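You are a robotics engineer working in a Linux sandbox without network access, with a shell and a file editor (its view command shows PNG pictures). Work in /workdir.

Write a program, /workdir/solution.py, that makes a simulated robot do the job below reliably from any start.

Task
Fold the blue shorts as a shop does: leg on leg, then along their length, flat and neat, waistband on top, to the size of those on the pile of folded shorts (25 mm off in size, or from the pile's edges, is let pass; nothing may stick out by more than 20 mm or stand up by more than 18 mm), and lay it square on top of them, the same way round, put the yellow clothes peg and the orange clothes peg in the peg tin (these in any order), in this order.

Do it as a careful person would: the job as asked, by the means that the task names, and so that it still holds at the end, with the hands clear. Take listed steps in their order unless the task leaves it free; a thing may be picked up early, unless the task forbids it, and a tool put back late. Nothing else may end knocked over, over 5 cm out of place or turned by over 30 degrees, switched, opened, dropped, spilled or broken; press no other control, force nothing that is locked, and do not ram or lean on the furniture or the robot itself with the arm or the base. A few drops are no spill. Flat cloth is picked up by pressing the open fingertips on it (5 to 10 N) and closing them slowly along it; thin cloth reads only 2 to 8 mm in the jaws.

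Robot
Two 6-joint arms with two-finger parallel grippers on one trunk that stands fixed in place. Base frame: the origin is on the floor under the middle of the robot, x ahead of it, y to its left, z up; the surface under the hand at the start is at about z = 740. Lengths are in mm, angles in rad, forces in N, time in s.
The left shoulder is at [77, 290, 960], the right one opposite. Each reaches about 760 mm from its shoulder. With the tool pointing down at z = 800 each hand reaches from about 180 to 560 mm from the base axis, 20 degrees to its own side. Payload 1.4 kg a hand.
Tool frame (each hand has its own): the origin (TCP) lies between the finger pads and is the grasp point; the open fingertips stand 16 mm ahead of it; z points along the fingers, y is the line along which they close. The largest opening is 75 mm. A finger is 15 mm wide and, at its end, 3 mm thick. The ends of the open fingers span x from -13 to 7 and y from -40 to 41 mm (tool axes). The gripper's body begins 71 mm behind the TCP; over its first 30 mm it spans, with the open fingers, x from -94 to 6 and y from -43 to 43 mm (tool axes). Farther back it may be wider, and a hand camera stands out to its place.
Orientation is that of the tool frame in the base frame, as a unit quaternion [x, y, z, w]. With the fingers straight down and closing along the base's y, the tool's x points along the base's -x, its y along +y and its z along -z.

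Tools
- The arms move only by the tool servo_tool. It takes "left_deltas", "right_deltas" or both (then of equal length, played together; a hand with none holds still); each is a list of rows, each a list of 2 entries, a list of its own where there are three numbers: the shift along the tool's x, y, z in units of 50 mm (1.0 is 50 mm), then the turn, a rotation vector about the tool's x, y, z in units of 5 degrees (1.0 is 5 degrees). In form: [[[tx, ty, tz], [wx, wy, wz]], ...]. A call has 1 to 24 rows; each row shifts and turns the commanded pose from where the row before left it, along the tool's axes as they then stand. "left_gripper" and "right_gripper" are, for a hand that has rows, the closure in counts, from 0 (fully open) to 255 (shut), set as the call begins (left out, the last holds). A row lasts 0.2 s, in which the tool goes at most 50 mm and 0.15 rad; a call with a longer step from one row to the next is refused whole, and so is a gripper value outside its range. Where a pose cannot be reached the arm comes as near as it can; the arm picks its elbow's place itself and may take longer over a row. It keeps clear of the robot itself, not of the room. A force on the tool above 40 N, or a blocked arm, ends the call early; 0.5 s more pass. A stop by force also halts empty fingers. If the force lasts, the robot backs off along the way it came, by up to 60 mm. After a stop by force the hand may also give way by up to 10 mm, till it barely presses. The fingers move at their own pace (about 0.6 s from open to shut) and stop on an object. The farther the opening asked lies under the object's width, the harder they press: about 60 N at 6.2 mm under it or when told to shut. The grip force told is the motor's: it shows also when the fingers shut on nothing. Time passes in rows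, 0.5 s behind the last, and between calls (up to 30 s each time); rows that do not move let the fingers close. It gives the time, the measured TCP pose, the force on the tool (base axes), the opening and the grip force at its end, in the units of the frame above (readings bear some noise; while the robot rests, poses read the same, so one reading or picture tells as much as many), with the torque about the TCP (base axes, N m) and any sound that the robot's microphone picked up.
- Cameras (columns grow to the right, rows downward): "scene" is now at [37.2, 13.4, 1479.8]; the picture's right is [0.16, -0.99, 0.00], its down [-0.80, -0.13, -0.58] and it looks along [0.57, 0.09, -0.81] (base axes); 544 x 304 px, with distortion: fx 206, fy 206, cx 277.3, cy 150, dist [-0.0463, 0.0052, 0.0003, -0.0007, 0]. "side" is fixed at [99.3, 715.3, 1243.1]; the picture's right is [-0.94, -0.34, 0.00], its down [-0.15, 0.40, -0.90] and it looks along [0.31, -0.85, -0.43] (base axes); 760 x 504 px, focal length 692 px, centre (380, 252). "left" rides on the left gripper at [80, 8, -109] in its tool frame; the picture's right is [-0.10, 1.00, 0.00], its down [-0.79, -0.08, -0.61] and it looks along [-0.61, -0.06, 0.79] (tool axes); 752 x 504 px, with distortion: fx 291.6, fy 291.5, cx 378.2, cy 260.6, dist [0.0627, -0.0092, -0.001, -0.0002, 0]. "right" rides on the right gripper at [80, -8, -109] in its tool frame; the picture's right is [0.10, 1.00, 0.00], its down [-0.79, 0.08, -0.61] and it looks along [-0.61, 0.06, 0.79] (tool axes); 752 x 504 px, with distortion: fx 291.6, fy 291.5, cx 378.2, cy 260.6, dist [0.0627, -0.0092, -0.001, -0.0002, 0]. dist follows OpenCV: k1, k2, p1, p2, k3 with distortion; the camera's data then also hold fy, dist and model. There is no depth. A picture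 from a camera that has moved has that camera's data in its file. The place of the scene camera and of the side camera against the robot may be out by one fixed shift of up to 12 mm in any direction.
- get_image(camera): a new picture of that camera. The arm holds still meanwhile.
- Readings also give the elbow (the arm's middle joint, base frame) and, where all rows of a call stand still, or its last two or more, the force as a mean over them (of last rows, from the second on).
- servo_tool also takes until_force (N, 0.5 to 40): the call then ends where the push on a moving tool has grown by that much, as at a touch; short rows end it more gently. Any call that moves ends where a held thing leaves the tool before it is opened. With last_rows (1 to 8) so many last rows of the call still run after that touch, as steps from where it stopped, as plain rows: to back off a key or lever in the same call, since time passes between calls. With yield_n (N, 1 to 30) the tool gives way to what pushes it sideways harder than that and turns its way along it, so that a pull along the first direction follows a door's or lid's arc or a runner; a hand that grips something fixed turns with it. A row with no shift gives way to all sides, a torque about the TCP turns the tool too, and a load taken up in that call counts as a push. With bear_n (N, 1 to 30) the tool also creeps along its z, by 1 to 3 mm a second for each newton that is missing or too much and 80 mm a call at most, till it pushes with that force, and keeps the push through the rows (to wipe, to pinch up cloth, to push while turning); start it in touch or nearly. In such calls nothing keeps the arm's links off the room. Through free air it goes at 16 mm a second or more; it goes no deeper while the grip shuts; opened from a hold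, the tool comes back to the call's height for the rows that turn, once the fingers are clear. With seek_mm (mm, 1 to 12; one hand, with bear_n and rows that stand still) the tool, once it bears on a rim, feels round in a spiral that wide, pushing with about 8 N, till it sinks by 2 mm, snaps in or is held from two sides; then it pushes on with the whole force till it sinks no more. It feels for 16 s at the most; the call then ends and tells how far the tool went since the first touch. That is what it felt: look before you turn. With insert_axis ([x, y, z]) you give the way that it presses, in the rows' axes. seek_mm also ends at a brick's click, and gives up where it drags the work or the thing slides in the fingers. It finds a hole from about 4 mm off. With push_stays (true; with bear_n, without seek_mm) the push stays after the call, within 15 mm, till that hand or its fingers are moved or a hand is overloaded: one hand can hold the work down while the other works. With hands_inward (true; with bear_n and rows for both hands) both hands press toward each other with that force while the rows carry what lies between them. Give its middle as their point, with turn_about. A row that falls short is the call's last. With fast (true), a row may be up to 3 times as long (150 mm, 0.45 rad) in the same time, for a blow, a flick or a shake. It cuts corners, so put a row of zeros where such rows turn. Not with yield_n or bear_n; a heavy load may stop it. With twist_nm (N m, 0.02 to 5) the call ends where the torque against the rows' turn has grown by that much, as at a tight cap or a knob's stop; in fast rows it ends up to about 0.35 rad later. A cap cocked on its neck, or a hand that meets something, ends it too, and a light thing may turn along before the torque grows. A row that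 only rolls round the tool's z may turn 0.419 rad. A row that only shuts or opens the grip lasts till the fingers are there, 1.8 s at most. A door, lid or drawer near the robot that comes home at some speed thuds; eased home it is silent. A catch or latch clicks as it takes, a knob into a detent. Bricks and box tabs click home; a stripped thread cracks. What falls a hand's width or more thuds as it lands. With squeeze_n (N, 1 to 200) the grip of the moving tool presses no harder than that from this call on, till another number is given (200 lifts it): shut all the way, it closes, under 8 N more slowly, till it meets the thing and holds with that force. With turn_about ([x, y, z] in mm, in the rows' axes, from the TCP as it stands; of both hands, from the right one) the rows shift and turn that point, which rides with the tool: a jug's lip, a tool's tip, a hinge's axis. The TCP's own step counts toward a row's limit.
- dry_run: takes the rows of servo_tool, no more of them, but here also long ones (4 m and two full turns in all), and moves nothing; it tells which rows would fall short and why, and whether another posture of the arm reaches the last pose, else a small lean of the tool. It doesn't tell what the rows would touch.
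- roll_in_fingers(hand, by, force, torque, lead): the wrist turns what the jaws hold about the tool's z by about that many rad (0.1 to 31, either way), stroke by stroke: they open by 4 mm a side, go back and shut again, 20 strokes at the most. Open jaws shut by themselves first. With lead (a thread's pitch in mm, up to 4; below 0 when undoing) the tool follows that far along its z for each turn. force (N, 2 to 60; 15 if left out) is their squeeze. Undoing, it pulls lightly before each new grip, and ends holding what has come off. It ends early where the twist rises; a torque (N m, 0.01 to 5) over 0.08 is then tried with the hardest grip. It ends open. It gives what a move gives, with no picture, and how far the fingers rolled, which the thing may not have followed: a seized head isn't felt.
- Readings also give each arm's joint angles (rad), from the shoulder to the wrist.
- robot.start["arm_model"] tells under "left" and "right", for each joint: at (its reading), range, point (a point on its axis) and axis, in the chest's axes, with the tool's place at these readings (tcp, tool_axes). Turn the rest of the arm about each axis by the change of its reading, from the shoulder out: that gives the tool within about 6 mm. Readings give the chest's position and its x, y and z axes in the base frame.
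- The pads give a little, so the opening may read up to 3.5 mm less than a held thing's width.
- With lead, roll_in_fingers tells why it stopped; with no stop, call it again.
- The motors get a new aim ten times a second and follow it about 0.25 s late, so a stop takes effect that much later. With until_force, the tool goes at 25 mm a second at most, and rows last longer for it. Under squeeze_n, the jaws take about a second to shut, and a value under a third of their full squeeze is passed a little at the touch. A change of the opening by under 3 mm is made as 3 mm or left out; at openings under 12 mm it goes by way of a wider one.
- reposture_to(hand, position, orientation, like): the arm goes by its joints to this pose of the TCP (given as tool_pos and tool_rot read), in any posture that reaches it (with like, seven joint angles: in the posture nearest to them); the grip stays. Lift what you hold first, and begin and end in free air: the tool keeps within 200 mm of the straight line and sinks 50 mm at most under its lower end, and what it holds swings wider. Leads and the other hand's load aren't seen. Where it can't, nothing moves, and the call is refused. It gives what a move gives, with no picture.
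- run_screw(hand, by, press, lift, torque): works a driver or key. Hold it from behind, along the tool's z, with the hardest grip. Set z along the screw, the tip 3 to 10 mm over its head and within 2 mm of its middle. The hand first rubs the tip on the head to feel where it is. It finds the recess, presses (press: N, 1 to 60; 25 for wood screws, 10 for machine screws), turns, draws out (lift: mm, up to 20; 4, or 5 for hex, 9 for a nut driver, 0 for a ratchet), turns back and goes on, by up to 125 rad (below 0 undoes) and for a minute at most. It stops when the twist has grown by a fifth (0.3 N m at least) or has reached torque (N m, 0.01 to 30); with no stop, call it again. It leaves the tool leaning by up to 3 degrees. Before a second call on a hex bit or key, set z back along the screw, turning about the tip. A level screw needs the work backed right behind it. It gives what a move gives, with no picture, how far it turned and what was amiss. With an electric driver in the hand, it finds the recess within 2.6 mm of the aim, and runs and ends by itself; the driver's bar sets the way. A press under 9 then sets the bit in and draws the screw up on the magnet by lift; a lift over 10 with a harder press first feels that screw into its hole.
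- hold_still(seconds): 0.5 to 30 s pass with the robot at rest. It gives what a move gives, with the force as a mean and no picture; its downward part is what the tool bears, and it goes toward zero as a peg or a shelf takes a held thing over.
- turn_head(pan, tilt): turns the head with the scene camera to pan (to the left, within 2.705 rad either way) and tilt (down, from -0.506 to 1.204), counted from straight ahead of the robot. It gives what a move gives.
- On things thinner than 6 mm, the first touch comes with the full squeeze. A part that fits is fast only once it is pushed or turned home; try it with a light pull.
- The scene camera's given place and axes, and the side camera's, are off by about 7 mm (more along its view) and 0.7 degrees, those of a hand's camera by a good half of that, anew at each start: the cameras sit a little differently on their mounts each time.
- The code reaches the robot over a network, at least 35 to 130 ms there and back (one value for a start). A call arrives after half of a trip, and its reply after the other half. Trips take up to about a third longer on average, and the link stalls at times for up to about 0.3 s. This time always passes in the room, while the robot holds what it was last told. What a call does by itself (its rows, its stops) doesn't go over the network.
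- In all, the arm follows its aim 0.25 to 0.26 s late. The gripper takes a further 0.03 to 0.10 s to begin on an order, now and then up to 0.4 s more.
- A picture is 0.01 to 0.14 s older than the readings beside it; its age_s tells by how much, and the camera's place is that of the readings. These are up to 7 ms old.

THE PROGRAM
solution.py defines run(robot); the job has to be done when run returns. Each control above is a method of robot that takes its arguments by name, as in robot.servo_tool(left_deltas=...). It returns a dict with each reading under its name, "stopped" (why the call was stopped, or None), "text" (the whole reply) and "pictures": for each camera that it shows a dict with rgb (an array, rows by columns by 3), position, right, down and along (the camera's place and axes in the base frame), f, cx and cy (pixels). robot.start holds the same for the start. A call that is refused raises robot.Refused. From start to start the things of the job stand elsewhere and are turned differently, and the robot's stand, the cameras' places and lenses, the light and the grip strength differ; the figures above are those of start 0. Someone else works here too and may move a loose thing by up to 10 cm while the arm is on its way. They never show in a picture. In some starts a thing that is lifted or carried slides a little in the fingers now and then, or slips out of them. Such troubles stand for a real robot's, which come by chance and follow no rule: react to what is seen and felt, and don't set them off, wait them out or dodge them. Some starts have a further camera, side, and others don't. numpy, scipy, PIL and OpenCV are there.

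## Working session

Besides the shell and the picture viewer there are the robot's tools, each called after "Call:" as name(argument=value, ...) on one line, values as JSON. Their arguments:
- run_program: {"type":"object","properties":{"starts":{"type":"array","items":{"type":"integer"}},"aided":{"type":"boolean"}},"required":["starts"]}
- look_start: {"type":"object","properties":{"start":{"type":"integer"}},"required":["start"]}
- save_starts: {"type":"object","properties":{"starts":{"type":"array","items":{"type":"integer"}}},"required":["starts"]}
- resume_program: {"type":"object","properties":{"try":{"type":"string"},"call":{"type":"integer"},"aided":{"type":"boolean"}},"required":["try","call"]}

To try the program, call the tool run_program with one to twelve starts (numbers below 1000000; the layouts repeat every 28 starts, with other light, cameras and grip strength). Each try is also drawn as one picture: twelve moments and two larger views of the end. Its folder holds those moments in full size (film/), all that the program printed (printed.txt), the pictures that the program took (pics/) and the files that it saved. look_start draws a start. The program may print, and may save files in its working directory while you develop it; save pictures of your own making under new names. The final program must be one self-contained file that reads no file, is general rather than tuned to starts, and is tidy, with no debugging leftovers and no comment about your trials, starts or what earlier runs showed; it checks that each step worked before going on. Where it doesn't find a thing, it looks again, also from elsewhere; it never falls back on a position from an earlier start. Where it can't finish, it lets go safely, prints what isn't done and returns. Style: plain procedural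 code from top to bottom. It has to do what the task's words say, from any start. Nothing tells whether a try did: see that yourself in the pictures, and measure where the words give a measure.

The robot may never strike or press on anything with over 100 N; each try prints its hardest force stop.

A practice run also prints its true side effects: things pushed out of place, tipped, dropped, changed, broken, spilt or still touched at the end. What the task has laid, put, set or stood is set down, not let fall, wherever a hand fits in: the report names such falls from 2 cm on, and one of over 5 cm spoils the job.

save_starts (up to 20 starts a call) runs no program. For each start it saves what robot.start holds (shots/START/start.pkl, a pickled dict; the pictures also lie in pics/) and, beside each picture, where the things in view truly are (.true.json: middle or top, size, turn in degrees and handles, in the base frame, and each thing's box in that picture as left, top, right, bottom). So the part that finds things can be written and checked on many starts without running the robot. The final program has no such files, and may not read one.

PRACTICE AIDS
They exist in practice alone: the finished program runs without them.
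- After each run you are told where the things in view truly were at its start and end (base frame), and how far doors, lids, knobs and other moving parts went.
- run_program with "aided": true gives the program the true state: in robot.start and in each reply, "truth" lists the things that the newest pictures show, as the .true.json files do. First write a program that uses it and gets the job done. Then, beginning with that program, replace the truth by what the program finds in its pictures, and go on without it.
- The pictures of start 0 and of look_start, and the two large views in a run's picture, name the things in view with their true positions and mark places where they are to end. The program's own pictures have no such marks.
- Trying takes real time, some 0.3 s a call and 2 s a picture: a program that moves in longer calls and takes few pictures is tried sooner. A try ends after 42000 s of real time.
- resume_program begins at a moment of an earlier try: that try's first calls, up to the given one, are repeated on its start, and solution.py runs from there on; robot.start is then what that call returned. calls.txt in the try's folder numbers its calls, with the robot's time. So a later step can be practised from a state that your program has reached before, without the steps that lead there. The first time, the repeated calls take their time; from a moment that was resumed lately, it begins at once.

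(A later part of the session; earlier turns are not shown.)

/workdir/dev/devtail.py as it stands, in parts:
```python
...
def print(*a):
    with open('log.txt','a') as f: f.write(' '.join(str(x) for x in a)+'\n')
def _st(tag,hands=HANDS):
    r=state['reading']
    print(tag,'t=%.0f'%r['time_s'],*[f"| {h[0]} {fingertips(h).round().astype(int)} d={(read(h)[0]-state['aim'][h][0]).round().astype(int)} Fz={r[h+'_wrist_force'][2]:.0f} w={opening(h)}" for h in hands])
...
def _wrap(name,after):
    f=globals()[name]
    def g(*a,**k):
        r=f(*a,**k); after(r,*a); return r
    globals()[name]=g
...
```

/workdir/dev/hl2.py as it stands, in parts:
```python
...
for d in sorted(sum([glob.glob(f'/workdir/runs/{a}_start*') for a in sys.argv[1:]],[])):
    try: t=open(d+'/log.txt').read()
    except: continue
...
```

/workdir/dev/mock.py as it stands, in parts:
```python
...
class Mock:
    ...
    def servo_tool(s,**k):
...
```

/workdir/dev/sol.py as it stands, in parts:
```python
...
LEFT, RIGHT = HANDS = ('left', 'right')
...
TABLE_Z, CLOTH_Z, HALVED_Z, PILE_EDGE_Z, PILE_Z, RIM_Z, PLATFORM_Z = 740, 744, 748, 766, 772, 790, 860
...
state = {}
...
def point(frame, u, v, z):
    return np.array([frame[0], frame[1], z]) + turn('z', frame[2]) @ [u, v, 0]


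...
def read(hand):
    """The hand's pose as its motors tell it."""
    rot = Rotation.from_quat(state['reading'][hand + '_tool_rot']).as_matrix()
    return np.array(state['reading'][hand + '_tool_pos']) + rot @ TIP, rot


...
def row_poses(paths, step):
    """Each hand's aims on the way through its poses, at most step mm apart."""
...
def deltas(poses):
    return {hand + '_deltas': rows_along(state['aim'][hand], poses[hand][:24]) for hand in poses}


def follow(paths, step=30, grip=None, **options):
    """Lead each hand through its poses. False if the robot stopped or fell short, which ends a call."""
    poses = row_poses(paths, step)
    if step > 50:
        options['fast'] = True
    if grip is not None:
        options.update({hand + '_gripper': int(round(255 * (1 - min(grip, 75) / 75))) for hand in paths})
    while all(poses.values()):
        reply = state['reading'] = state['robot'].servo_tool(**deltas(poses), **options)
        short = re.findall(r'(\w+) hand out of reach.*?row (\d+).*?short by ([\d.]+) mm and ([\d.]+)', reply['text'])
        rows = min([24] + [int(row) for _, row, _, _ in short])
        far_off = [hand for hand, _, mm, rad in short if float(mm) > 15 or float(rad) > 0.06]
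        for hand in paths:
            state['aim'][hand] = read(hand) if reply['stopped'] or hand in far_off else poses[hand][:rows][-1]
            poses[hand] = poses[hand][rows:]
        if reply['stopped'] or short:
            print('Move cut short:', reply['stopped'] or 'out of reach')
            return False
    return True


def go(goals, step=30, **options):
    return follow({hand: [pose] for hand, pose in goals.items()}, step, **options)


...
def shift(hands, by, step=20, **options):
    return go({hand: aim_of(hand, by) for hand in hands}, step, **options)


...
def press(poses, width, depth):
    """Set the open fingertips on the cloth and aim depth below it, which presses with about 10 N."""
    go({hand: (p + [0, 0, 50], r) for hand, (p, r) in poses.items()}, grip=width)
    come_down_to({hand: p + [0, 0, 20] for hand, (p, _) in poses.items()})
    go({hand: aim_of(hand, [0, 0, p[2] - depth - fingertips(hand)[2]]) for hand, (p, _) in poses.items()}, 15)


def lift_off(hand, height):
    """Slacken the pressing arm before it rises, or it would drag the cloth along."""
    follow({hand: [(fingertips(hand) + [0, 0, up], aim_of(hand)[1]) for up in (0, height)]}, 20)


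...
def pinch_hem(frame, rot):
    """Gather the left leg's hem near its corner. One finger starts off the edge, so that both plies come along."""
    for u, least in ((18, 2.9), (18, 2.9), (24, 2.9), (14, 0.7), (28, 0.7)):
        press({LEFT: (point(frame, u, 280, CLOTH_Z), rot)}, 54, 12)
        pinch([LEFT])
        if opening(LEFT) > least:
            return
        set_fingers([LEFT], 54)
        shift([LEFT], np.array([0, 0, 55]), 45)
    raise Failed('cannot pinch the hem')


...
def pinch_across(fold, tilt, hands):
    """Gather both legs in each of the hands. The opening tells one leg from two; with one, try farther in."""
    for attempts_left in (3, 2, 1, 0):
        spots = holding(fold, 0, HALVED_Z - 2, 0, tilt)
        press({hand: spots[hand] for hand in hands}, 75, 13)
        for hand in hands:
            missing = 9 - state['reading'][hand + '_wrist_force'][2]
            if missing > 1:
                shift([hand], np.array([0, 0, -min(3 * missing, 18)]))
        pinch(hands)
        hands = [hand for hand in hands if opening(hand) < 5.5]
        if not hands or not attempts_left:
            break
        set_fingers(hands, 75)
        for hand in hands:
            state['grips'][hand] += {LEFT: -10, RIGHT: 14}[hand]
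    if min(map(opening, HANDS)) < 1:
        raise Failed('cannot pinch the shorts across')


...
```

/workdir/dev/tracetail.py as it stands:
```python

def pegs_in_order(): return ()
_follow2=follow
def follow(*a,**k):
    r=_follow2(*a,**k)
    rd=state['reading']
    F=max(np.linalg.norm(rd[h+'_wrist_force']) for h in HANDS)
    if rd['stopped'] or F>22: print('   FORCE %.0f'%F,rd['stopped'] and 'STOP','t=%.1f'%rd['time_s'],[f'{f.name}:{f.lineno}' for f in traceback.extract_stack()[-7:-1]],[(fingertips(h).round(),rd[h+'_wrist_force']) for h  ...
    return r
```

```bash
cd /workdir; grep -H '!!' runs/0[3-6]*/log.txt | sed 's/hand out of reach, approached as far as the arm can//; s/runs\///; s/\/log.txt//' | cut -c1-260 | tail -50
```

```text
046_start620:   !! ["left : row 2 (row 2: the arm would meet the robot's body; short by 1.0 mm and 0.087 rad)"] [[0.0, 0.0], [5.63, 0.02]]
046_start627:   !! ["left : row 1 (row 1: the arm can't take that pose from this posture; short by 0.0 mm and 0.105 rad)"] [[0.0, 0.0], [7.23, 0.02]]
046_start632:   !! ["right : row 1 (row 1: the arm can't take that pose from this posture; short by 0.0 mm and 0.105 rad)"] [[5.58, 0.02], [0.0, 0.0]]
052_start648:   !! ["left : row 2 (row 2: the arm would meet the robot's body; short by 2.0 mm and 0.087 rad)"] [[0.0, 0.0], [6.67, 0.02]]
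052_start667:   !! ["left : row 2 (row 2: the arm would meet the robot's body; short by 1.0 mm and 0.105 rad)"] [[0.0, 0.0], [5.02, 0.01]]
054_start672:   !! ["left : row 1 (row 1: the arm can't take that pose from this posture; short by 0.0 mm and 0.052 rad)"] [[22.56, 0.06], [9.61, 0.03]]
054_start676:   !! ["left : row 1 (row 1: the arm would meet the robot's body; short by 1.0 mm and 0.087 rad)"] [[0.0, 0.0], [2.19, 0.01]]
054_start683:   !! ["left : row 1 (row 1: the arm can't take that pose from this posture; short by 0.0 mm and 0.087 rad)"] [[0.0, 0.0], [8.47, 0.02]]
054_start695:   !! ["left : row 1 (row 1: the arm would meet the robot's body; short by 1.0 mm and 0.07 rad)"] [[0.0, 0.0], [5.06, 0.02]]
058_start686:   !! ['left : row 1 (row 1: the arm is stretched; short by 15.0 mm and 0.0 rad)'] [[24.44, 0.06], [3.36, 0.01]]
058_start686:   !! ['left : row 1 (row 1: the arm is stretched; short by 47.0 mm and 0.017 rad)'] [[0.0, 0.0], [3.36, 0.01]]
058_start686:   !! ['left : row 1 (row 1: the arm is stretched; short by 8.0 mm and 0.0 rad)'] [[11.56, 0.0], [3.49, 0.01]]
058_start686:   !! ['left : row 1 (row 1: the arm is stretched; short by 10.0 mm and 0.0 rad)'] [[23.1, 0.0], [3.49, 0.01]]
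058_start686:   !! ['left : row 1 (row 1: the arm is stretched; short by 9.0 mm and 0.0 rad)'] [[34.7, 0.01], [3.53, 0.01]]
058_start686:   !! ['left : row 1 (row 1: the arm is stretched; short by 9.0 mm and 0.0 rad)'] [[46.33, 0.01], [3.53, 0.01]]
059_start700:   !! ["left : row 1 (row 1: the arm can't take that pose from this posture; short by 0.0 mm and 0.052 rad)"] [[22.66, 0.07], [11.32, 0.04]]
059_start708:   !! ['right : row 2 (row 2: joint 3 at its end (1 is at the shoulder); short by 15.0 mm and 0.0 rad)'] [[7.47, 0.02], [30.48, 0.09]]
059_start710:   !! ['left : row 1 (row 1: the arm is stretched; short by 3.0 mm and 0.0 rad)'] [[40.67, 0.1], [27.71, 0.06]]
059_start715:   !! ["left : row 2 (row 2: the arm would meet the robot's body; short by 1.0 mm and 0.07 rad)"] [[0.0, 0.0], [3.4, 0.01]]
059_start715:   !! ['right : row 3 (row 3: joint 3 at its end (1 is at the shoulder); short by 15.0 mm and 0.0 rad)'] [[55.72, 0.09], [19.72, 0.02]]
061_start764:   !! ['right : row 1 (row 1: joint 3 at its end (1 is at the shoulder); short by 13.0 mm and 0.0 rad)'] [[8.94, 0.02], [48.6, 0.16]]
061_start764:   !! ['right : row 1 (row 1: joint 3 at its end (1 is at the shoulder); short by 27.0 mm and 0.0 rad)'] [[9.57, 0.03], [0.0, 0.0]]
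061_start767:   !! ["left : row 1 (row 1: the arm can't take that pose from this posture; short by 0.0 mm and 0.087 rad)"] [[0.0, 0.0], [8.94, 0.03]]
061_start771:   !! ["left : row 2 (row 2: the arm would meet the robot's body; short by 1.0 mm and 0.087 rad)"] [[0.0, 0.0], [2.55, 0.02]]
063_start835:   !! ["left : row 2 (row 2: the arm would meet the robot's body; short by 1.0 mm and 0.105 rad)"] [[0.0, 0.0], [2.41, 0.02]]
063_start863:   !! ["left : row 1 (row 1: the arm would meet the robot's body; short by 1.0 mm and 0.07 rad)"] [[0.0, 0.0], [4.0, 0.02]]
```

```bash
cd /workdir; python - <<'E'
import glob,re
rows=[]
for f in sorted(glob.glob('runs/05[2-9]*/log.txt')+glob.glob('runs/06[1-3]*/log.txt')):
    L=open(f).read().split('\n')
    for i,l in enumerate(L):
        m=re.match(r'press t=\d+ \| l \[ *(-?\d+) +(-?\d+) +(-?\d+)\] d=\[ *(-?\d+) +(-?\d+) +(-?\d+)\] Fz=(-?\d+) w=5[34]',l)
        if m:
            nx=next((x for x in L[i+1:i+5] if x.startswith('pinch')),'')
            w=re.findall(r'Fz=(-?\d+) w=([\d.]+)',nx)
            dn=next((x for x in L[i-1:i-4:-1] if 'down to' in x),'')
            rows.append((int(m[7]),f.split('/')[1],int(f.split('start')[1].split('/')[0])%28,m.groups(),w,dn))
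rows.sort()
for r in rows: print(*r)
E
```

```text
6 052_start658 14 ('280', '598', '744', '4', '4', '19', '6') [('9', '4.5')] 
7 052_start644 0 ('284', '530', '740', '5', '-1', '15', '7') [('9', '3.2')] 
7 061_start758 2 ('294', '590', '740', '5', '1', '18', '7') [('8', '3.5')]   down to [ -2.  -2. -10.] d [ 5.  0. 10.]
8 052_start667 23 ('231', '536', '740', '-1', '1', '15', '8') [('8', '3.7')] 
10 059_start702 2 ('278', '588', '745', '6', '1', '24', '10') [('10', '3.5')]   down to [ 2.  1. -1.] d [ 6.  0. 10.]
10 059_start714 14 ('303', '597', '743', '4', '3', '23', '10') [('10', '3.7')]   down to [ 0. -1. -1.] d [ 5.  3. 12.]
10 059_start720 20 ('280', '537', '744', '4', '3', '20', '10') [('11', '4.2')]   down to [2. 0. 2.] d [3. 2. 8.]
10 059_start724 24 ('290', '645', '747', '6', '1', '28', '10') [('12', '3.6')]   down to [ -3.  -1. -11.] d [ 7.  1. 14.]
10 061_start800 16 ('322', '492', '739', '3', '4', '16', '10') [('11', '4.5')]   down to [ 0. -1.  1.] d [0. 3. 8.]
11 054_start674 2 ('276', '593', '741', '6', '1', '23', '11') [('11', '4.6')]   down to [-2. -1. -6.] d [ 6. -0. 10.]
11 054_start695 23 ('240', '534', '736', '1', '0', '16', '11') [('12', '3.6')]   down to [-1. -3. -6.] d [2. 1. 8.]
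12 052_start649 5 ('273', '551', '748', '4', '-1', '23', '12') [('12', '3.8')] 
12 052_start660 16 ('345', '508', '745', '3', '6', '20', '12') [('12', '5.0')] 
12 061_start757 1 ('278', '595', '748', '3', '5', '26', '12') [('13', '6.5')]   down to [-0. -1.  1.] d [ 3.  4. 10.]
12 063_start835 23 ('218', '542', '743', '-1', '4', '19', '12') [('12', '4.2')]   down to [ 1. -0. -7.] d [-2.  4.  7.]
13 052_start647 3 ('286', '495', '742', '3', '2', '17', '13') [('12', '4.2')] 
13 059_start700 0 ('283', '534', '747', '4', '2', '23', '13') [('13', '7.1')]   down to [-1. -1. -1.] d [3. 2. 8.]
13 063_start863 23 ('220', '543', '745', '1', '3', '19', '13') [('11', '3.6')]   down to [1. 0. 1.] d [0. 2. 7.]
14 059_start719 19 ('290', '545', '746', '6', '1', '23', '14') [('13', '4.2')]   down to [-1. -0.  1.] d [6. 1. 9.]
14 061_start768 12 ('344', '496', '745', '5', '3', '22', '14') [('11', '8.7')]   down to [-1. -0. -2.] d [3. 2. 9.]
14 061_start772 16 ('341', '492', '743', '7', '5', '19', '14') [('15', '5.1')]   down to [ 1.  1. -1.] d [1. 1. 8.]
14 061_start777 21 ('355', '498', '746', '9', '4', '22', '14') [('12', '6.1')]   down to [-1. -0. -3.] d [3. 1. 8.]
15 052_start663 19 ('283', '543', '749', '2', '6', '24', '15') [('12', '4.6')] 
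15 061_start767 11 ('349', '430', '743', '8', '7', '19', '15') [('9', '3.8')]   down to [-2. -1. -1.] d [1. 2. 8.]
16 054_start672 0 ('275', '538', '745', '2', '3', '26', '16') [('14', '3.5')]   down to [-1.  0. -2.] d [ 2.  3. 10.]
16 054_start686 14 ('289', '603', '747', '8', '1', '32', '16') [('14', '5.6')]   down to [-1. -2. -3.] d [ 8.  2. 13.]
16 054_start693 21 ('340', '499', '745', '7', '3', '23', '16') [('14', '4.7')]   down to [ 0. -2. -2.] d [ 1. -1.  7.]
16 059_start721 21 ('339', '489', '747', '6', '5', '22', '16') [('12', '4.2')]   down to [-0. -1. -1.] d [1. 2. 8.]
16 061_start762 6 ('342', '496', '749', '7', '2', '24', '16') [('14', '7.8')]   down to [ 1. -1.  1.] d [ 3. -1.  7.]
16 061_start792 8 ('280', '501', '744', '2', '3', '19', '16') [('14', '5.0')]   down to [ 1.  0. -2.] d [0. 2. 7.]
17 052_start665 21 ('334', '498', '750', '6', '5', '25', '17') [('17', '4.5')] 
17 054_start688 16 ('325', '496', '743', '3', '7', '23', '17') [('14', '3.7')]   down to [ 2. -1.  2.] d [-2.  5.  8.]
17 059_start727 27 ('291', '485', '745', '3', '0', '19', '17') [('16', '7.3')]   down to [1. 1. 0.] d [ 3. -1.  5.]
17 061_start771 15 ('232', '493', '744', '-1', '1', '19', '17') [('16', '4.0')]   down to [1. 2. 1.] d [-1.  1.  7.]
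18 052_start651 7 ('292', '493', '745', '5', '5', '20', '18') [('16', '7.6')] 
18 052_start671 27 ('294', '479', '745', '5', '-3', '20', '18') [('16', '6.4')] 
19 052_start648 4 ('232', '486', '746', '7', '-1', '21', '19') [('18', '4.3')] 
19 054_start676 4 ('234', '487', '742', '2', '0', '20', '19') [('16', '4.7')]   down to [ 0. -1. -0.] d [ 2. -0.  6.]
19 054_start683 11 ('348', '444', '745', '10', '11', '23', '19') [('15', '6.9')]   down to [ 2. -0.  1.] d [-3.  5.  6.]
19 061_start764 8 ('279', '496', '745', '4', '2', '21', '19') [('17', '6.4')]   down to [2. 2. 1.] d [1. 0. 7.]
19 063_start849 9 ('231', '478', '744', '-1', '2', '18', '19') [('18', '4.0')]   down to [0. 1. 1.] d [-1.  2.  6.]
20 059_start715 15 ('226', '503', '748', '3', '2', '22', '20') [('19', '7.8')]   down to [ 1. -0.  1.] d [2. 1. 6.]
21 054_start679 7 ('285', '497', '745', '2', '3', '22', '21') [('17', '7.3')]   down to [ 0. -1.  1.] d [1. 2. 5.]
21 054_start691 19 ('290', '546', '752', '1', '6', '34', '21') [('19', '10.8')]   down to [-0.  0. -3.] d [-1.  3. 10.]
22 059_start710 10 ('342', '449', '750', '10', '2', '24', '22') [('23', '12.3')]   down to [ 0. -0.  0.] d [ 3. -2.  6.]
23 059_start708 8 ('284', '502', '750', '4', '4', '26', '23') [('21', '7.0')]   down to [1. 0. 1.] d [2. 3. 8.]
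24 061_start766 10 ('333', '445', '751', '9', '1', '25', '24') [('19', '4.9')]   down to [ 1. -1. -1.] d [ 4. -2.  6.]
25 059_start709 9 ('254', '486', '748', '1', '4', '22', '25') [('22', '3.4')]   down to [-0.  2.  0.] d [0. 2. 6.]
26 052_start654 10 ('338', '449', '752', '11', '-3', '27', '26') [('22', '3.7')] 
27 063_start821 9 ('230', '496', '752', '3', '5', '24', '27') [('24', '3.7')]   down to [-1.  2.  3.] d [0. 2. 5.]
28 054_start681 9 ('230', '483', '747', '-2', '4', '26', '28') [('24', '3.5')]   down to [ 1. -0. -0.] d [-3.  3.  7.]
28 054_start682 10 ('341', '459', '748', '10', '2', '27', '28') [('21', '5.5')]   down to [ 0. -2. -0.] d [ 3. -1.  7.]
```

```bash
cd /workdir/dev; python - <<'E'
s=open('sol.py').read()
old=s[s.index("def follow(paths"):s.index("def go(goals")]
new='''def short_of(goal, start, distance, angle):
    """Where the aim stays when the row from start to goal falls short by this distance and angle (rad)."""
    way, spin = start[0] - goal[0], Rotation.from_matrix(goal[1].T @ start[1]).as_rotvec()
    way, spin = (back * min(1, by / max(np.linalg.norm(back), 1e-9)) for back, by in ((way, distance), (spin, angle)))
    return goal[0] + way, goal[1] @ Rotation.from_rotvec(spin).as_matrix()


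def follow(paths, step=30, grip=None, **options):
    """Lead each hand through its poses. False if the robot stopped or fell short, which ends a call."""
    poses = row_poses(paths, step)
    if step > 50:
        options['fast'] = True
    if grip is not None:
        options.update({hand + '_gripper': int(round(255 * (1 - min(grip, 75) / 75))) for hand in paths})
    while all(poses.values()):
        reply = state['reading'] = state['robot'].servo_tool(**deltas(poses), **options)
        short = re.findall(r'(\\w+) hand out of reach.*?row (\\d+).*?short by ([\\d.]+) mm and ([\\d.]+)', reply['text'])
        rows = min([24] + [int(row) for _, row, _, _ in short])
        shortfalls = {hand: (float(mm), float(rad)) for hand, _, mm, rad in short}
        for hand in paths:
            *_, before, last = [state['aim'][hand]] + poses[hand][:rows]
            aim = short_of(last, before, *shortfalls.get(hand, (0, 0)))
            state['aim'][hand] = read(hand) if reply['stopped'] else aim
            poses[hand] = poses[hand][rows:]
        if reply['stopped'] or short:
            print('Move cut short:', reply['stopped'] or 'out of reach')
            return False
    return True


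'''
s=s.replace(old,new)
s=s.replace('''def lift_off(hand, height):''','''def press_harder(hand, force, give, most):
    """Make up what the press lacks of this force. The arm gives way by about give mm for each newton."""
    missing = force - state['reading'][hand + '_wrist_force'][2]
    if missing > 1:
        shift([hand], np.array([0, 0, -min(give * missing, most)]))


def lift_off(hand, height):''')
s=s.replace('''            missing = 9 - state['reading'][hand + '_wrist_force'][2]
            if missing > 1:
                shift([hand], np.array([0, 0, -min(3 * missing, 18)]))
''','''            press_harder(hand, 9, 3, 18)
''')
s=s.replace('''        press({LEFT: (point(frame, u, 280, CLOTH_Z), rot)}, 54, 12)
''','''        press({LEFT: (point(frame, u, 280, CLOTH_Z), rot)}, 54, 5)
        press_harder(LEFT, 14, 1, 10)
''')
s=s.replace('''"""Set the open fingertips on the cloth and aim depth below it, which presses with about 10 N."""''','''"""Set the open fingertips on the cloth and aim depth below it, which makes the soft arm press."""''')
open('sol.py','w').write(s)
E
diff sol_062.py sol.py; awk 'length>120' sol.py; python -m pyflakes sol.py 2>/dev/null; cat mt.sh; bash mt.sh 9 10 2>&1 | tail -20
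```

```text
151a152,158
> def short_of(goal, start, distance, angle):
>     """Where the aim stays when the row from start to goal falls short by this distance and angle (rad)."""
>     way, spin = start[0] - goal[0], Rotation.from_matrix(goal[1].T @ start[1]).as_rotvec()
>     way, spin = (back * min(1, by / max(np.linalg.norm(back), 1e-9)) for back, by in ((way, distance), (spin, angle)))
>     return goal[0] + way, goal[1] @ Rotation.from_rotvec(spin).as_matrix()
> 
> 
163c170
<         far_off = [hand for hand, _, mm, rad in short if float(mm) > 15 or float(rad) > 0.06]
---
>         shortfalls = {hand: (float(mm), float(rad)) for hand, _, mm, rad in short}
165c172,174
<             state['aim'][hand] = read(hand) if reply['stopped'] or hand in far_off else poses[hand][:rows][-1]
---
>             *_, before, last = [state['aim'][hand]] + poses[hand][:rows]
>             aim = short_of(last, before, *shortfalls.get(hand, (0, 0)))
>             state['aim'][hand] = read(hand) if reply['stopped'] else aim
222c231
<     """Set the open fingertips on the cloth and aim depth below it, which presses with about 10 N."""
---
>     """Set the open fingertips on the cloth and aim depth below it, which makes the soft arm press."""
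227a237,243
> def press_harder(hand, force, give, most):
>     """Make up what the press lacks of this force. The arm gives way by about give mm for each newton."""
>     missing = force - state['reading'][hand + '_wrist_force'][2]
>     if missing > 1:
>         shift([hand], np.array([0, 0, -min(give * missing, most)]))
> 
> 
534c550,551
<         press({LEFT: (point(frame, u, 280, CLOTH_Z), rot)}, 54, 12)
---
>         press({LEFT: (point(frame, u, 280, CLOTH_Z), rot)}, 54, 5)
>         press_harder(LEFT, 14, 1, 10)
665,667c682
<             missing = 9 - state['reading'][hand + '_wrist_force'][2]
<             if missing > 1:
<                 shift([hand], np.array([0, 0, -min(3 * missing, 18)]))
---
>             press_harder(hand, 9, 3, 18)
793c808
<     for least, leeway in ((263, 45), (252, np.inf), (-np.inf, np.inf)):
---
>     for least, leeway in ((263, 28), (252, 36), (-np.inf, np.inf)):
mkdir -p /tmp/mock; cd /tmp/mock; python - "$@" <<'P'
import sys; sys.path.insert(0,'/workdir/dev')
import m2
for i in sys.argv[1:]: m2.go(int(i),'/workdir/solution.py')
P
9 t 547 calls 493 pics 120 {'post': (50, 72, 'c'), 'stand': (74, 88, 'c')} ['Not done: the orange peg in the tin', 'Not done: the yellow peg in the tin']
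10 t 535 calls 493 pics 120 {'post': (65, 72, 'c'), 'stand': (68, 88, 'c')} ['Not done: the yellow peg in the tin', 'Not done: the orange peg in the tin']
```

```bash
cd /workdir/dev; cp sol.py ../solution.py; bash mt.sh 9 10 2>&1 | tail -5; cat >> tracetail.py <<'E'
_wrap('press_harder',lambda r,h,*a:_st('harder',[h]))
E
cat sol.py devtail.py tracetail.py > ../solution.py
```

```text
9 t 548 calls 494 pics 120 {'post': (50, 73, 'c'), 'stand': (74, 89, 'c')} ['Not done: the orange peg in the tin', 'Not done: the yellow peg in the tin']
10 t 536 calls 494 pics 120 {'post': (65, 73, 'c'), 'stand': (68, 89, 'c')} ['Not done: the yellow peg in the tin', 'Not done: the orange peg in the tin']
```

Call:
run_program(starts=[835,868,870,872,876,877,878,879,883,887,891,895], aided=true)

```text
start 835: the program ran to its end; ended at 122 s after 101 calls; force stops 0; side effects: none; picture: runs/065_start835/film.png
truly, at the start (base frame, mm): blue shorts middle [453.0, 260.0, 743.0], its own corners (two of the hem, then the upper outer ends) [[215.0, -57.0, 746.0], [215.0, 577.0, 746.0], [695.0, 458.0, 747.0], [694.0, 65.0, 750.0]], the middle of its top edge [695.0, 260.0, 743.0], 100% lying open; yellow clothes peg middle [313.0, -75.0, 748.0], turned -7.0 degrees; peg tin top [247.0, -277.0, 744.0], turned -85.0 degrees; orange clothes peg middle [245.0, -159.0, 748.0], turned -74.0 degrees; peg tin middle [247.0, -277.0, 765.0], turned -85.0 degrees; folded red shorts middle [519.0, -234.0, 764.0], turned -87.0 degrees; folded beige shorts middle [513.0, -229.0, 748.0], turned -90.0 degrees; red stopper middle [343.0, -445.0, 785.0], turned -90.0 degrees; green stopper middle [395.0, -445.0, 785.0], turned -90.0 degrees; mustard lid middle [456.0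, -445.0, 774.0], turned -90.0 degrees; cruet post middle [515.0, -445.0, 806.0], turned -90.0 degrees
truly, at the end (base frame, mm): blue shorts middle [497.0, -209.0, 780.0], its own corners (two of the hem, then the upper outer ends) [[589.0, -383.0, 774.0], [570.0, -372.0, 775.0], [640.0, -250.0, 793.0], [656.0, -262.0, 780.0]], the middle of its top edge [638.0, -75.0, 779.0], 32% lying open; yellow clothes peg middle [313.0, -75.0, 748.0], turned -7.0 degrees; peg tin top [247.0, -277.0, 744.0], turned -85.0 degrees; orange clothes peg middle [245.0, -159.0, 748.0], turned -74.0 degrees; red stopper middle [343.0, -445.0, 785.0], turned -90.0 degrees; mustard pot middle [335.0, -555.0, 762.0], turned -90.0 degrees; green stopper middle [395.0, -445.0, 785.0], turned -90.0 degrees; blue liner middle [335.0, -635.0, 767.0], turned -90.0 degrees; mustard lid middle [456.0, -445.0, 774.0], turned -90.0 degrees; peg tin middle [247.0, -277.0, 765.0], turned -85.0 degrees; cruet post middle [515.0, -445.0, 806.0], turned -90.0 degrees; gallery plate middle [475.0, -582.0, 748.0], turned -90.0 degrees; cruet base middle [450.0, -790.0, 768.0], turned -90.0 degrees

start 868: the program ran to its end; ended at 131 s after 103 calls; force stops 0; side effects: none; picture: runs/065_start868/film.png
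truly, at the start (base frame, mm): blue shorts middle [503.0, 260.0, 743.0], its own corners (two of the hem, then the upper outer ends) [[265.0, -57.0, 746.0], [265.0, 577.0, 746.0], [745.0, 458.0, 747.0], [744.0, 65.0, 750.0]], the middle of its top edge [745.0, 260.0, 743.0], 100% lying open; yellow clothes peg middle [325.0, -98.0, 748.0], turned -11.0 degrees; peg tin top [324.0, -249.0, 744.0], turned -90.0 degrees; orange clothes peg middle [333.0, -160.0, 748.0], turned 8.0 degrees; peg tin middle [324.0, -249.0, 765.0], turned -90.0 degrees; folded red shorts middle [547.0, -245.0, 764.0], turned -89.0 degrees; folded beige shorts middle [540.0, -239.0, 748.0], turned -91.0 degrees; red stopper middle [393.0, -445.0, 785.0], turned -90.0 degrees
truly, at the end (base frame, mm): blue shorts middle [530.0, -217.0, 781.0], its own corners (two of the hem, then the upper outer ends) [[639.0, -373.0, 774.0], [609.0, -388.0, 773.0], [664.0, -278.0, 788.0], [684.0, -266.0, 778.0]], the middle of its top edge [670.0, -92.0, 796.0], 31% lying open; yellow clothes peg middle [325.0, -98.0, 748.0], turned -11.0 degrees; peg tin top [324.0, -249.0, 744.0], turned -90.0 degrees; orange clothes peg middle [333.0, -160.0, 748.0], turned 8.0 degrees; red stopper middle [393.0, -445.0, 785.0], turned -90.0 degrees; mustard pot middle [385.0, -555.0, 762.0], turned -90.0 degrees; blue liner middle [385.0, -635.0, 767.0], turned -90.0 degrees; green stopper middle [445.0, -445.0, 785.0], turned -90.0 degrees; mustard lid middle [506.0, -445.0, 774.0], turned -90.0 degrees; peg tin middle [324.0, -249.0, 765.0], turned -90.0 degrees; gallery plate middle [525.0, -582.0, 748.0], turned -90.0 degrees; cruet post middle [565.0, -445.0, 806.0], turned -90.0 degrees

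start 870: the program ran to its end; ended at 118 s after 99 calls; force stops 0; side effects: none; picture: runs/065_start870/film.png
truly, at the start (base frame, mm): blue shorts middle [503.0, 310.0, 743.0], its own corners (two of the hem, then the upper outer ends) [[265.0, -7.0, 746.0], [265.0, 627.0, 746.0], [745.0, 508.0, 747.0], [744.0, 115.0, 750.0]], the middle of its top edge [745.0, 310.0, 743.0], 100% lying open; yellow clothes peg middle [286.0, -30.0, 748.0], turned -8.0 degrees; peg tin top [351.0, -243.0, 744.0], turned -67.0 degrees; orange clothes peg middle [262.0, -114.0, 748.0], turned -134.0 degrees; peg tin middle [351.0, -243.0, 765.0], turned -67.0 degrees; folded red shorts middle [589.0, -171.0, 764.0], turned -85.0 degrees; red stopper middle [393.0, -395.0, 785.0], turned -90.0 degrees; folded beige shorts middle [583.0, -166.0, 748.0], turned -88.0 degrees; green stopper middle [445.0, -395.0, 785.0], turned -90.0 degrees; mustard lid middle [506.0, -395.0, 774.0], turned -90.0 degrees; cruet post middle [565.0, -395.0, 806.0], turned -90.0 degrees; mustard pot middle [385.0, -505.0, 762.0], turned -90.0 degrees
truly, at the end (base frame, mm): blue shorts middle [570.0, -146.0, 781.0], its own corners (two of the hem, then the upper outer ends) [[659.0, -319.0, 779.0], [649.0, -313.0, 774.0], [717.0, -187.0, 793.0], [730.0, -187.0, 780.0]], the middle of its top edge [705.0, -3.0, 793.0], 31% lying open; yellow clothes peg middle [286.0, -30.0, 748.0], turned -8.0 degrees; peg tin top [350.0, -243.0, 744.0], turned -67.0 degrees; orange clothes peg middle [262.0, -114.0, 748.0], turned -134.0 degrees; mustard pot middle [385.0, -505.0, 762.0], turned -90.0 degrees; blue liner middle [385.0, -585.0, 767.0], turned -90.0 degrees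; red stopper middle [393.0, -395.0, 785.0], turned -90.0 degrees; green stopper middle [445.0, -395.0, 785.0], turned -90.0 degrees; mustard lid middle [506.0, -395.0, 774.0], turned -90.0 degrees; peg tin middle [350.0, -243.0, 765.0], turned -67.0 degrees; gallery plate middle [525.0, -532.0, 748.0], turned -90.0 degrees; cruet post middle [565.0, -395.0, 806.0], turned -90.0 degrees; cruet base middle [500.0, -740.0, 768.0], turned -90.0 degrees

start 872: the program ran to its end; ended at 148 s after 118 calls; force stops 0; side effects: none; picture: runs/065_start872/film.png
truly, at the start (base frame, mm): blue shorts middle [453.0, 210.0, 743.0], its own corners (two of the hem, then the upper outer ends) [[215.0, -107.0, 746.0], [215.0, 527.0, 746.0], [695.0, 408.0, 747.0], [694.0, 15.0, 750.0]], the middle of its top edge [695.0, 210.0, 743.0], 100% lying open; yellow clothes peg middle [272.0, -158.0, 748.0], turned 1.0 degrees; peg tin top [261.0, -343.0, 744.0], turned -100.0 degrees; orange clothes peg middle [240.0, -222.0, 748.0], turned -7.0 degrees; peg tin middle [261.0, -343.0, 765.0], turned -100.0 degrees; folded red shorts middle [507.0, -280.0, 764.0], turned -92.0 degrees; folded beige shorts middle [501.0, -274.0, 748.0], turned -94.0 degrees; red stopper middle [343.0, -495.0, 785.0], turned -90.0 degrees; green stopper middle [395.0, -495.0, 785.0], turned -90.0 degrees; mustard lid middle [456.0, -495.0, 774.0], turned -90.0 degrees; cruet post middle [515.0, -495.0, 806.0], turned -90.0 degrees; mustard pot middle [335.0, -605.0, 762.0], turned -90.0 degrees
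truly, at the end (base frame, mm): blue shorts middle [505.0, -206.0, 779.0], its own corners (two of the hem, then the upper outer ends) [[635.0, -179.0, 778.0], [516.0, -421.0, 773.0], [591.0, -304.0, 776.0], [680.0, -134.0, 754.0]], the middle of its top edge [624.0, -129.0, 787.0], 35% lying open; yellow clothes peg middle [272.0, -158.0, 748.0], turned 1.0 degrees; peg tin top [261.0, -343.0, 744.0], turned -100.0 degrees; orange clothes peg middle [240.0, -222.0, 748.0], turned -7.0 degrees; red stopper middle [343.0, -495.0, 785.0], turned -90.0 degrees; green stopper middle [395.0, -495.0, 785.0], turned -90.0 degrees; mustard pot middle [335.0, -605.0, 762.0], turned -90.0 degrees; peg tin middle [261.0, -343.0, 765.0], turned -100.0 degrees; blue liner middle [335.0, -685.0, 767.0], turned -90.0 degrees; mustard lid middle [456.0, -495.0, 774.0], turned -90.0 degrees; cruet post middle [515.0, -495.0, 806.0], turned -90.0 degrees; gallery plate middle [475.0, -632.0, 748.0], turned -90.0 degrees

start 876: the program ran to its end; ended at 138 s after 109 calls; force stops 0; side effects: none; picture: runs/065_start876/film.png
truly, at the start (base frame, mm): blue shorts middle [403.0, 210.0, 743.0], its own corners (two of the hem, then the upper outer ends) [[165.0, -107.0, 746.0], [165.0, 527.0, 746.0], [645.0, 408.0, 747.0], [644.0, 15.0, 750.0]], the middle of its top edge [645.0, 210.0, 743.0], 100% lying open; yellow clothes peg middle [211.0, -161.0, 748.0], turned 6.0 degrees; peg tin top [229.0, -360.0, 744.0], turned -89.0 degrees; orange clothes peg middle [258.0, -270.0, 748.0], turned 8.0 degrees; folded red shorts middle [482.0, -279.0, 764.0], turned -91.0 degrees; folded beige shorts middle [476.0, -274.0, 748.0], turned -94.0 degrees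; peg tin middle [229.0, -360.0, 765.0], turned -89.0 degrees; green stopper middle [345.0, -495.0, 785.0], turned -90.0 degrees; red stopper middle [293.0, -495.0, 785.0], turned -90.0 degrees; mustard lid middle [406.0, -495.0, 774.0], turned -90.0 degrees; cruet post middle [465.0, -495.0, 806.0], turned -90.0 degrees; mustard pot middle [285.0, -605.0, 762.0], turned -90.0 degrees; gallery plate middle [425.0, -632.0, 748.0], turned -90.0 degrees
truly, at the end (base frame, mm): blue shorts middle [466.0, -256.0, 781.0], its own corners (two of the hem, then the upper outer ends) [[555.0, -423.0, 774.0], [530.0, -432.0, 773.0], [607.0, -307.0, 790.0], [615.0, -312.0, 778.0]], the middle of its top edge [612.0, -127.0, 790.0], 32% lying open; yellow clothes peg middle [211.0, -161.0, 748.0], turned 6.0 degrees; peg tin top [229.0, -360.0, 744.0], turned -89.0 degrees; orange clothes peg middle [258.0, -270.0, 748.0], turned 8.0 degrees; red stopper middle [293.0, -495.0, 785.0], turned -90.0 degrees; green stopper middle [345.0, -495.0, 785.0], turned -90.0 degrees; mustard pot middle [285.0, -605.0, 762.0], turned -90.0 degrees; mustard lid middle [406.0, -495.0, 774.0], turned -90.0 degrees; peg tin middle [229.0, -360.0, 765.0], turned -89.0 degrees; blue liner middle [285.0, -685.0, 767.0], turned -90.0 degrees; cruet post middle [465.0, -495.0, 806.0], turned -90.0 degrees; gallery plate middle [425.0, -632.0, 748.0], turned -90.0 degrees; folded red shorts middle [482.0, -279.0, 764.0], turned -91.0 degrees; folded beige shorts middle [476.0, -274.0, 748.0], turned -94.0 degrees

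start 877: the program ran to its end; ended at 132 s after 108 calls; force stops 0; side effects: none; picture: runs/065_start877/film.png
truly, at the start (base frame, mm): blue shorts middle [453.0, 210.0, 743.0], its own corners (two of the hem, then the upper outer ends) [[215.0, -107.0, 746.0], [215.0, 527.0, 746.0], [695.0, 408.0, 747.0], [694.0, 15.0, 750.0]], the middle of its top edge [695.0, 210.0, 743.0], 100% lying open; yellow clothes peg middle [256.0, -135.0, 748.0], turned -13.0 degrees; peg tin top [344.0, -357.0, 744.0], turned -104.0 degrees; orange clothes peg middle [363.0, -168.0, 748.0], turned 34.0 degrees; peg tin middle [344.0, -357.0, 765.0], turned -104.0 degrees; red stopper middle [343.0, -495.0, 785.0], turned -90.0 degrees; folded red shorts middle [614.0, -248.0, 764.0], turned -88.0 degrees; folded beige shorts middle [607.0, -243.0, 748.0], turned -90.0 degrees; green stopper middle [395.0, -495.0, 785.0], turned -90.0 degrees; mustard lid middle [456.0, -495.0, 774.0], turned -90.0 degrees
truly, at the end (base frame, mm): blue shorts middle [596.0, -227.0, 781.0], its own corners (two of the hem, then the upper outer ends) [[694.0, -403.0, 779.0], [672.0, -402.0, 775.0], [734.0, -268.0, 789.0], [744.0, -280.0, 780.0]], the middle of its top edge [727.0, -87.0, 782.0], 31% lying open; yellow clothes peg middle [256.0, -137.0, 748.0], turned -11.0 degrees; peg tin top [344.0, -357.0, 744.0], turned -104.0 degrees; orange clothes peg middle [363.0, -168.0, 748.0], turned 34.0 degrees; red stopper middle [343.0, -495.0, 785.0], turned -90.0 degrees; green stopper middle [395.0, -495.0, 785.0], turned -90.0 degrees; mustard pot middle [335.0, -605.0, 762.0], turned -90.0 degrees; blue liner middle [335.0, -685.0, 767.0], turned -90.0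 degrees; mustard lid middle [456.0, -495.0, 774.0], turned -90.0 degrees; peg tin middle [344.0, -357.0, 765.0], turned -104.0 degrees; cruet post middle [515.0, -495.0, 806.0], turned -90.0 degrees; gallery plate middle [475.0, -632.0, 748.0], turned -90.0 degrees

start 878: the program ran to its end; ended at 139 s after 109 calls; force stops 0; side effects: none; picture: runs/065_start878/film.png
truly, at the start (base frame, mm): blue shorts middle [553.0, 160.0, 743.0], its own corners (two of the hem, then the upper outer ends) [[315.0, -157.0, 746.0], [315.0, 477.0, 746.0], [795.0, 358.0, 747.0], [794.0, -35.0, 750.0]], the middle of its top edge [795.0, 160.0, 743.0], 100% lying open; yellow clothes peg middle [377.0, -183.0, 748.0], turned 7.0 degrees; peg tin top [443.0, -288.0, 744.0], turned -108.0 degrees; orange clothes peg middle [320.0, -256.0, 748.0], turned 3.0 degrees; red stopper middle [443.0, -545.0, 785.0], turned -90.0 degrees; green stopper middle [495.0, -545.0, 785.0], turned -90.0 degrees; mustard pot middle [435.0, -655.0, 762.0], turned -90.0 degrees; blue liner middle [435.0, -735.0, 767.0], turned -90.0 degrees; peg tin middle [443.0, -288.0, 765.0], turned -108.0 degrees; mustard lid middle [556.0, -545.0, 774.0], turned -90.0 degrees; cruet post middle [615.0, -545.0, 806.0], turned -90.0 degrees
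truly, at the end (base frame, mm): blue shorts middle [668.0, -277.0, 781.0], its own corners (two of the hem, then the upper outer ends) [[763.0, -439.0, 771.0], [731.0, -440.0, 774.0], [817.0, -324.0, 791.0], [830.0, -320.0, 775.0]], the middle of its top edge [808.0, -138.0, 784.0], 31% lying open; yellow clothes peg middle [377.0, -186.0, 748.0], turned 10.0 degrees; peg tin top [443.0, -288.0, 744.0], turned -108.0 degrees; orange clothes peg middle [320.0, -256.0, 748.0], turned 3.0 degrees; red stopper middle [443.0, -545.0, 785.0], turned -90.0 degrees; mustard pot middle [435.0, -655.0, 762.0], turned -90.0 degrees; green stopper middle [495.0, -545.0, 785.0], turned -90.0 degrees; blue liner middle [435.0, -735.0, 767.0], turned -90.0 degrees; mustard lid middle [556.0, -545.0, 774.0], turned -90.0 degrees; peg tin middle [443.0, -288.0, 765.0], turned -108.0 degrees

start 879: the program ran to its end; ended at 128 s after 101 calls; force stops 0; side effects: none; picture: runs/065_start879/film.png
truly, at the start (base frame, mm): blue shorts middle [553.0, 160.0, 743.0], its own corners (two of the hem, then the upper outer ends) [[315.0, -157.0, 746.0], [315.0, 477.0, 746.0], [795.0, 358.0, 747.0], [794.0, -35.0, 750.0]], the middle of its top edge [795.0, 160.0, 743.0], 100% lying open; yellow clothes peg middle [382.0, -192.0, 748.0], turned -15.0 degrees; peg tin top [405.0, -388.0, 744.0], turned -102.0 degrees; orange clothes peg middle [402.0, -269.0, 748.0], turned 25.0 degrees; peg tin middle [405.0, -388.0, 765.0], turned -102.0 degrees; red stopper middle [443.0, -545.0, 785.0], turned -90.0 degrees; folded red shorts middle [659.0, -338.0, 764.0], turned -93.0 degrees; folded beige shorts middle [653.0, -332.0, 748.0], turned -95.0 degrees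; green stopper middle [495.0, -545.0, 785.0], turned -90.0 degrees; mustard lid middle [556.0, -545.0, 774.0], turned -90.0 degrees
truly, at the end (base frame, mm): blue shorts middle [637.0, -316.0, 781.0], its own corners (two of the hem, then the upper outer ends) [[713.0, -493.0, 777.0], [679.0, -498.0, 773.0], [780.0, -375.0, 789.0], [795.0, -362.0, 779.0]], the middle of its top edge [788.0, -183.0, 792.0], 32% lying open; yellow clothes peg middle [383.0, -193.0, 748.0], turned -13.0 degrees; peg tin top [405.0, -388.0, 744.0], turned -102.0 degrees; orange clothes peg middle [402.0, -269.0, 748.0], turned 25.0 degrees; red stopper middle [443.0, -545.0, 785.0], turned -90.0 degrees; peg tin middle [405.0, -388.0, 765.0], turned -102.0 degrees; green stopper middle [495.0, -545.0, 785.0], turned -90.0 degrees; mustard pot middle [435.0, -655.0, 762.0], turned -90.0 degrees; blue liner middle [435.0, -735.0, 767.0], turned -90.0 degrees; mustard lid middle [556.0, -545.0, 774.0], turned -90.0 degrees; cruet post middle [615.0, -545.0, 806.0], turned -90.0 degrees

start 883: the program ran to its end; ended at 124 s after 101 calls; force stops 0; side effects: none; picture: runs/065_start883/film.png
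truly, at the start (base frame, mm): blue shorts middle [453.0, 210.0, 743.0], its own corners (two of the hem, then the upper outer ends) [[215.0, -107.0, 746.0], [215.0, 527.0, 746.0], [695.0, 408.0, 747.0], [694.0, 15.0, 750.0]], the middle of its top edge [695.0, 210.0, 743.0], 100% lying open; yellow clothes peg middle [283.0, -146.0, 748.0], turned 12.0 degrees; peg tin top [262.0, -349.0, 744.0], turned -106.0 degrees; orange clothes peg middle [248.0, -207.0, 748.0], turned -1.0 degrees; folded red shorts middle [509.0, -272.0, 764.0], turned -90.0 degrees; peg tin middle [262.0, -349.0, 765.0], turned -106.0 degrees; folded beige shorts middle [503.0, -266.0, 748.0], turned -93.0 degrees; red stopper middle [343.0, -495.0, 785.0], turned -90.0 degrees; green stopper middle [395.0, -495.0, 785.0], turned -90.0 degrees; mustard lid middle [456.0, -495.0, 774.0], turned -90.0 degrees; cruet post middle [515.0, -495.0, 806.0], turned -90.0 degrees
truly, at the end (base frame, mm): blue shorts middle [484.0, -253.0, 781.0], its own corners (two of the hem, then the upper outer ends) [[556.0, -432.0, 780.0], [545.0, -435.0, 769.0], [621.0, -314.0, 790.0], [636.0, -304.0, 779.0]], the middle of its top edge [633.0, -128.0, 795.0], 31% lying open; yellow clothes peg middle [283.0, -146.0, 748.0], turned 12.0 degrees; peg tin top [262.0, -349.0, 744.0], turned -106.0 degrees; orange clothes peg middle [248.0, -207.0, 748.0], turned -1.0 degrees; red stopper middle [343.0, -495.0, 785.0], turned -90.0 degrees; green stopper middle [395.0, -495.0, 785.0], turned -90.0 degrees; mustard pot middle [335.0, -605.0, 762.0], turned -90.0 degrees; peg tin middle [262.0, -349.0, 765.0], turned -106.0 degrees; blue liner middle [335.0, -685.0, 767.0], turned -90.0 degrees; mustard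 lid middle [456.0, -495.0, 774.0], turned -90.0 degrees; cruet post middle [515.0, -495.0, 806.0], turned -90.0 degrees; gallery plate middle [475.0, -632.0, 748.0], turned -90.0 degrees

start 887: the program ran to its end; ended at 130 s after 102 calls; force stops 0; side effects: none; picture: runs/065_start887/film.png
truly, at the start (base frame, mm): blue shorts middle [503.0, 260.0, 743.0], its own corners (two of the hem, then the upper outer ends) [[265.0, -57.0, 746.0], [265.0, 577.0, 746.0], [745.0, 458.0, 747.0], [744.0, 65.0, 750.0]], the middle of its top edge [745.0, 260.0, 743.0], 100% lying open; yellow clothes peg middle [347.0, -91.0, 748.0], turned -3.0 degrees; peg tin top [404.0, -246.0, 744.0], turned -89.0 degrees; orange clothes peg middle [337.0, -153.0, 748.0], turned -22.0 degrees; peg tin middle [404.0, -246.0, 765.0], turned -89.0 degrees; red stopper middle [393.0, -445.0, 785.0], turned -90.0 degrees; green stopper middle [445.0, -445.0, 785.0], turned -90.0 degrees; folded red shorts middle [630.0, -233.0, 764.0], turned -92.0 degrees; folded beige shorts middle [624.0, -227.0, 748.0], turned -94.0 degrees; mustard lid middle [506.0, -445.0, 774.0], turned -90.0 degrees; cruet post middle [565.0, -445.0, 806.0], turned -90.0 degrees
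truly, at the end (base frame, mm): blue shorts middle [614.0, -207.0, 781.0], its own corners (two of the hem, then the upper outer ends) [[695.0, -390.0, 775.0], [665.0, -390.0, 773.0], [748.0, -263.0, 789.0], [756.0, -273.0, 779.0]], the middle of its top edge [758.0, -81.0, 784.0], 31% lying open; yellow clothes peg middle [347.0, -91.0, 748.0], turned -3.0 degrees; peg tin top [404.0, -246.0, 744.0], turned -89.0 degrees; orange clothes peg middle [337.0, -153.0, 748.0], turned -22.0 degrees; red stopper middle [393.0, -445.0, 785.0], turned -90.0 degrees; mustard pot middle [385.0, -555.0, 762.0], turned -90.0 degrees; green stopper middle [445.0, -445.0, 785.0], turned -90.0 degrees; blue liner middle [385.0, -635.0, 767.0], turned -90.0 degrees; mustard lid middle [506.0, -445.0, 774.0], turned -90.0 degrees; peg tin middle [404.0, -246.0, 765.0], turned -89.0 degrees; cruet post middle [565.0, -445.0, 806.0], turned -90.0 degrees; gallery plate middle [525.0, -582.0, 748.0], turned -90.0 degrees

start 891: the program ran to its end; ended at 129 s after 100 calls; force stops 0; side effects: none; picture: runs/065_start891/film.png
truly, at the start (base frame, mm): blue shorts middle [453.0, 260.0, 743.0], its own corners (two of the hem, then the upper outer ends) [[215.0, -57.0, 746.0], [215.0, 577.0, 746.0], [695.0, 458.0, 747.0], [694.0, 65.0, 750.0]], the middle of its top edge [695.0, 260.0, 743.0], 100% lying open; yellow clothes peg middle [313.0, -75.0, 748.0], turned -7.0 degrees; peg tin top [247.0, -277.0, 744.0], turned -85.0 degrees; orange clothes peg middle [245.0, -159.0, 748.0], turned -74.0 degrees; folded red shorts middle [519.0, -234.0, 764.0], turned -87.0 degrees; peg tin middle [247.0, -277.0, 765.0], turned -85.0 degrees; folded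 beige shorts middle [513.0, -229.0, 748.0], turned -90.0 degrees; red stopper middle [343.0, -445.0, 785.0], turned -90.0 degrees; green stopper middle [395.0, -445.0, 785.0], turned -90.0 degrees; mustard lid middle [456.0, -445.0, 774.0], turned -90.0 degrees; cruet post middle [515.0, -445.0, 806.0], turned -90.0 degrees
truly, at the end (base frame, mm): blue shorts middle [498.0, -211.0, 781.0], its own corners (two of the hem, then the upper outer ends) [[606.0, -372.0, 778.0], [564.0, -388.0, 774.0], [640.0, -259.0, 792.0], [649.0, -263.0, 780.0]], the middle of its top edge [634.0, -73.0, 780.0], 32% lying open; yellow clothes peg middle [313.0, -75.0, 748.0], turned -7.0 degrees; peg tin top [247.0, -277.0, 744.0], turned -85.0 degrees; orange clothes peg middle [245.0, -159.0, 748.0], turned -74.0 degrees; red stopper middle [343.0, -445.0, 785.0], turned -90.0 degrees; mustard pot middle [335.0, -555.0, 762.0], turned -90.0 degrees; green stopper middle [395.0, -445.0, 785.0], turned -90.0 degrees; blue liner middle [335.0, -635.0, 767.0], turned -90.0 degrees; mustard lid middle [456.0, -445.0, 774.0], turned -90.0 degrees; peg tin middle [247.0, -277.0, 765.0], turned -85.0 degrees; cruet post middle [515.0, -445.0, 806.0], turned -90.0 degrees; gallery plate middle [475.0, -582.0, 748.0], turned -90.0 degrees; cruet base middle [450.0, -790.0, 768.0], turned -90.0 degrees

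start 895: the program ran to its end; ended at 126 s after 101 calls; force stops 0; side effects: none; picture: runs/065_start895/film.png
truly, at the start (base frame, mm): blue shorts middle [503.0, 210.0, 743.0], its own corners (two of the hem, then the upper outer ends) [[265.0, -107.0, 746.0], [265.0, 527.0, 746.0], [745.0, 408.0, 747.0], [744.0, 15.0, 750.0]], the middle of its top edge [745.0, 210.0, 743.0], 100% lying open; yellow clothes peg middle [326.0, -130.0, 748.0], turned -4.0 degrees; peg tin top [334.0, -337.0, 744.0], turned -116.0 degrees; orange clothes peg middle [331.0, -222.0, 748.0], turned -4.0 degrees; peg tin middle [334.0, -337.0, 765.0], turned -116.0 degrees; folded red shorts middle [571.0, -278.0, 764.0], turned -90.0 degrees; folded beige shorts middle [564.0, -273.0, 748.0], turned -92.0 degrees; red stopper middle [393.0, -495.0, 785.0], turned -90.0 degrees; green stopper middle [445.0, -495.0, 785.0], turned -90.0 degrees; mustard lid middle [506.0, -495.0, 774.0], turned -90.0 degrees; cruet post middle [565.0, -495.0, 806.0], turned -90.0 degrees
truly, at the end (base frame, mm): blue shorts middle [550.0, -260.0, 781.0], its own corners (two of the hem, then the upper outer ends) [[625.0, -439.0, 782.0], [606.0, -444.0, 780.0], [692.0, -313.0, 791.0], [704.0, -306.0, 778.0]], the middle of its top edge [693.0, -127.0, 796.0], 32% lying open; yellow clothes peg middle [327.0, -135.0, 748.0], turned -4.0 degrees; peg tin top [334.0, -337.0, 744.0], turned -116.0 degrees; orange clothes peg middle [331.0, -222.0, 748.0], turned -4.0 degrees; red stopper middle [393.0, -495.0, 785.0], turned -90.0 degrees; green stopper middle [445.0, -495.0, 785.0], turned -90.0 degrees; mustard pot middle [385.0, -605.0, 762.0], turned -90.0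 degrees; peg tin middle [334.0, -337.0, 765.0], turned -116.0 degrees; blue liner middle [385.0, -685.0, 767.0], turned -90.0 degrees; mustard lid middle [506.0, -495.0, 774.0], turned -90.0 degrees; cruet post middle [565.0, -495.0, 806.0], turned -90.0 degrees; gallery plate middle [525.0, -632.0, 748.0], turned -90.0 degrees
```

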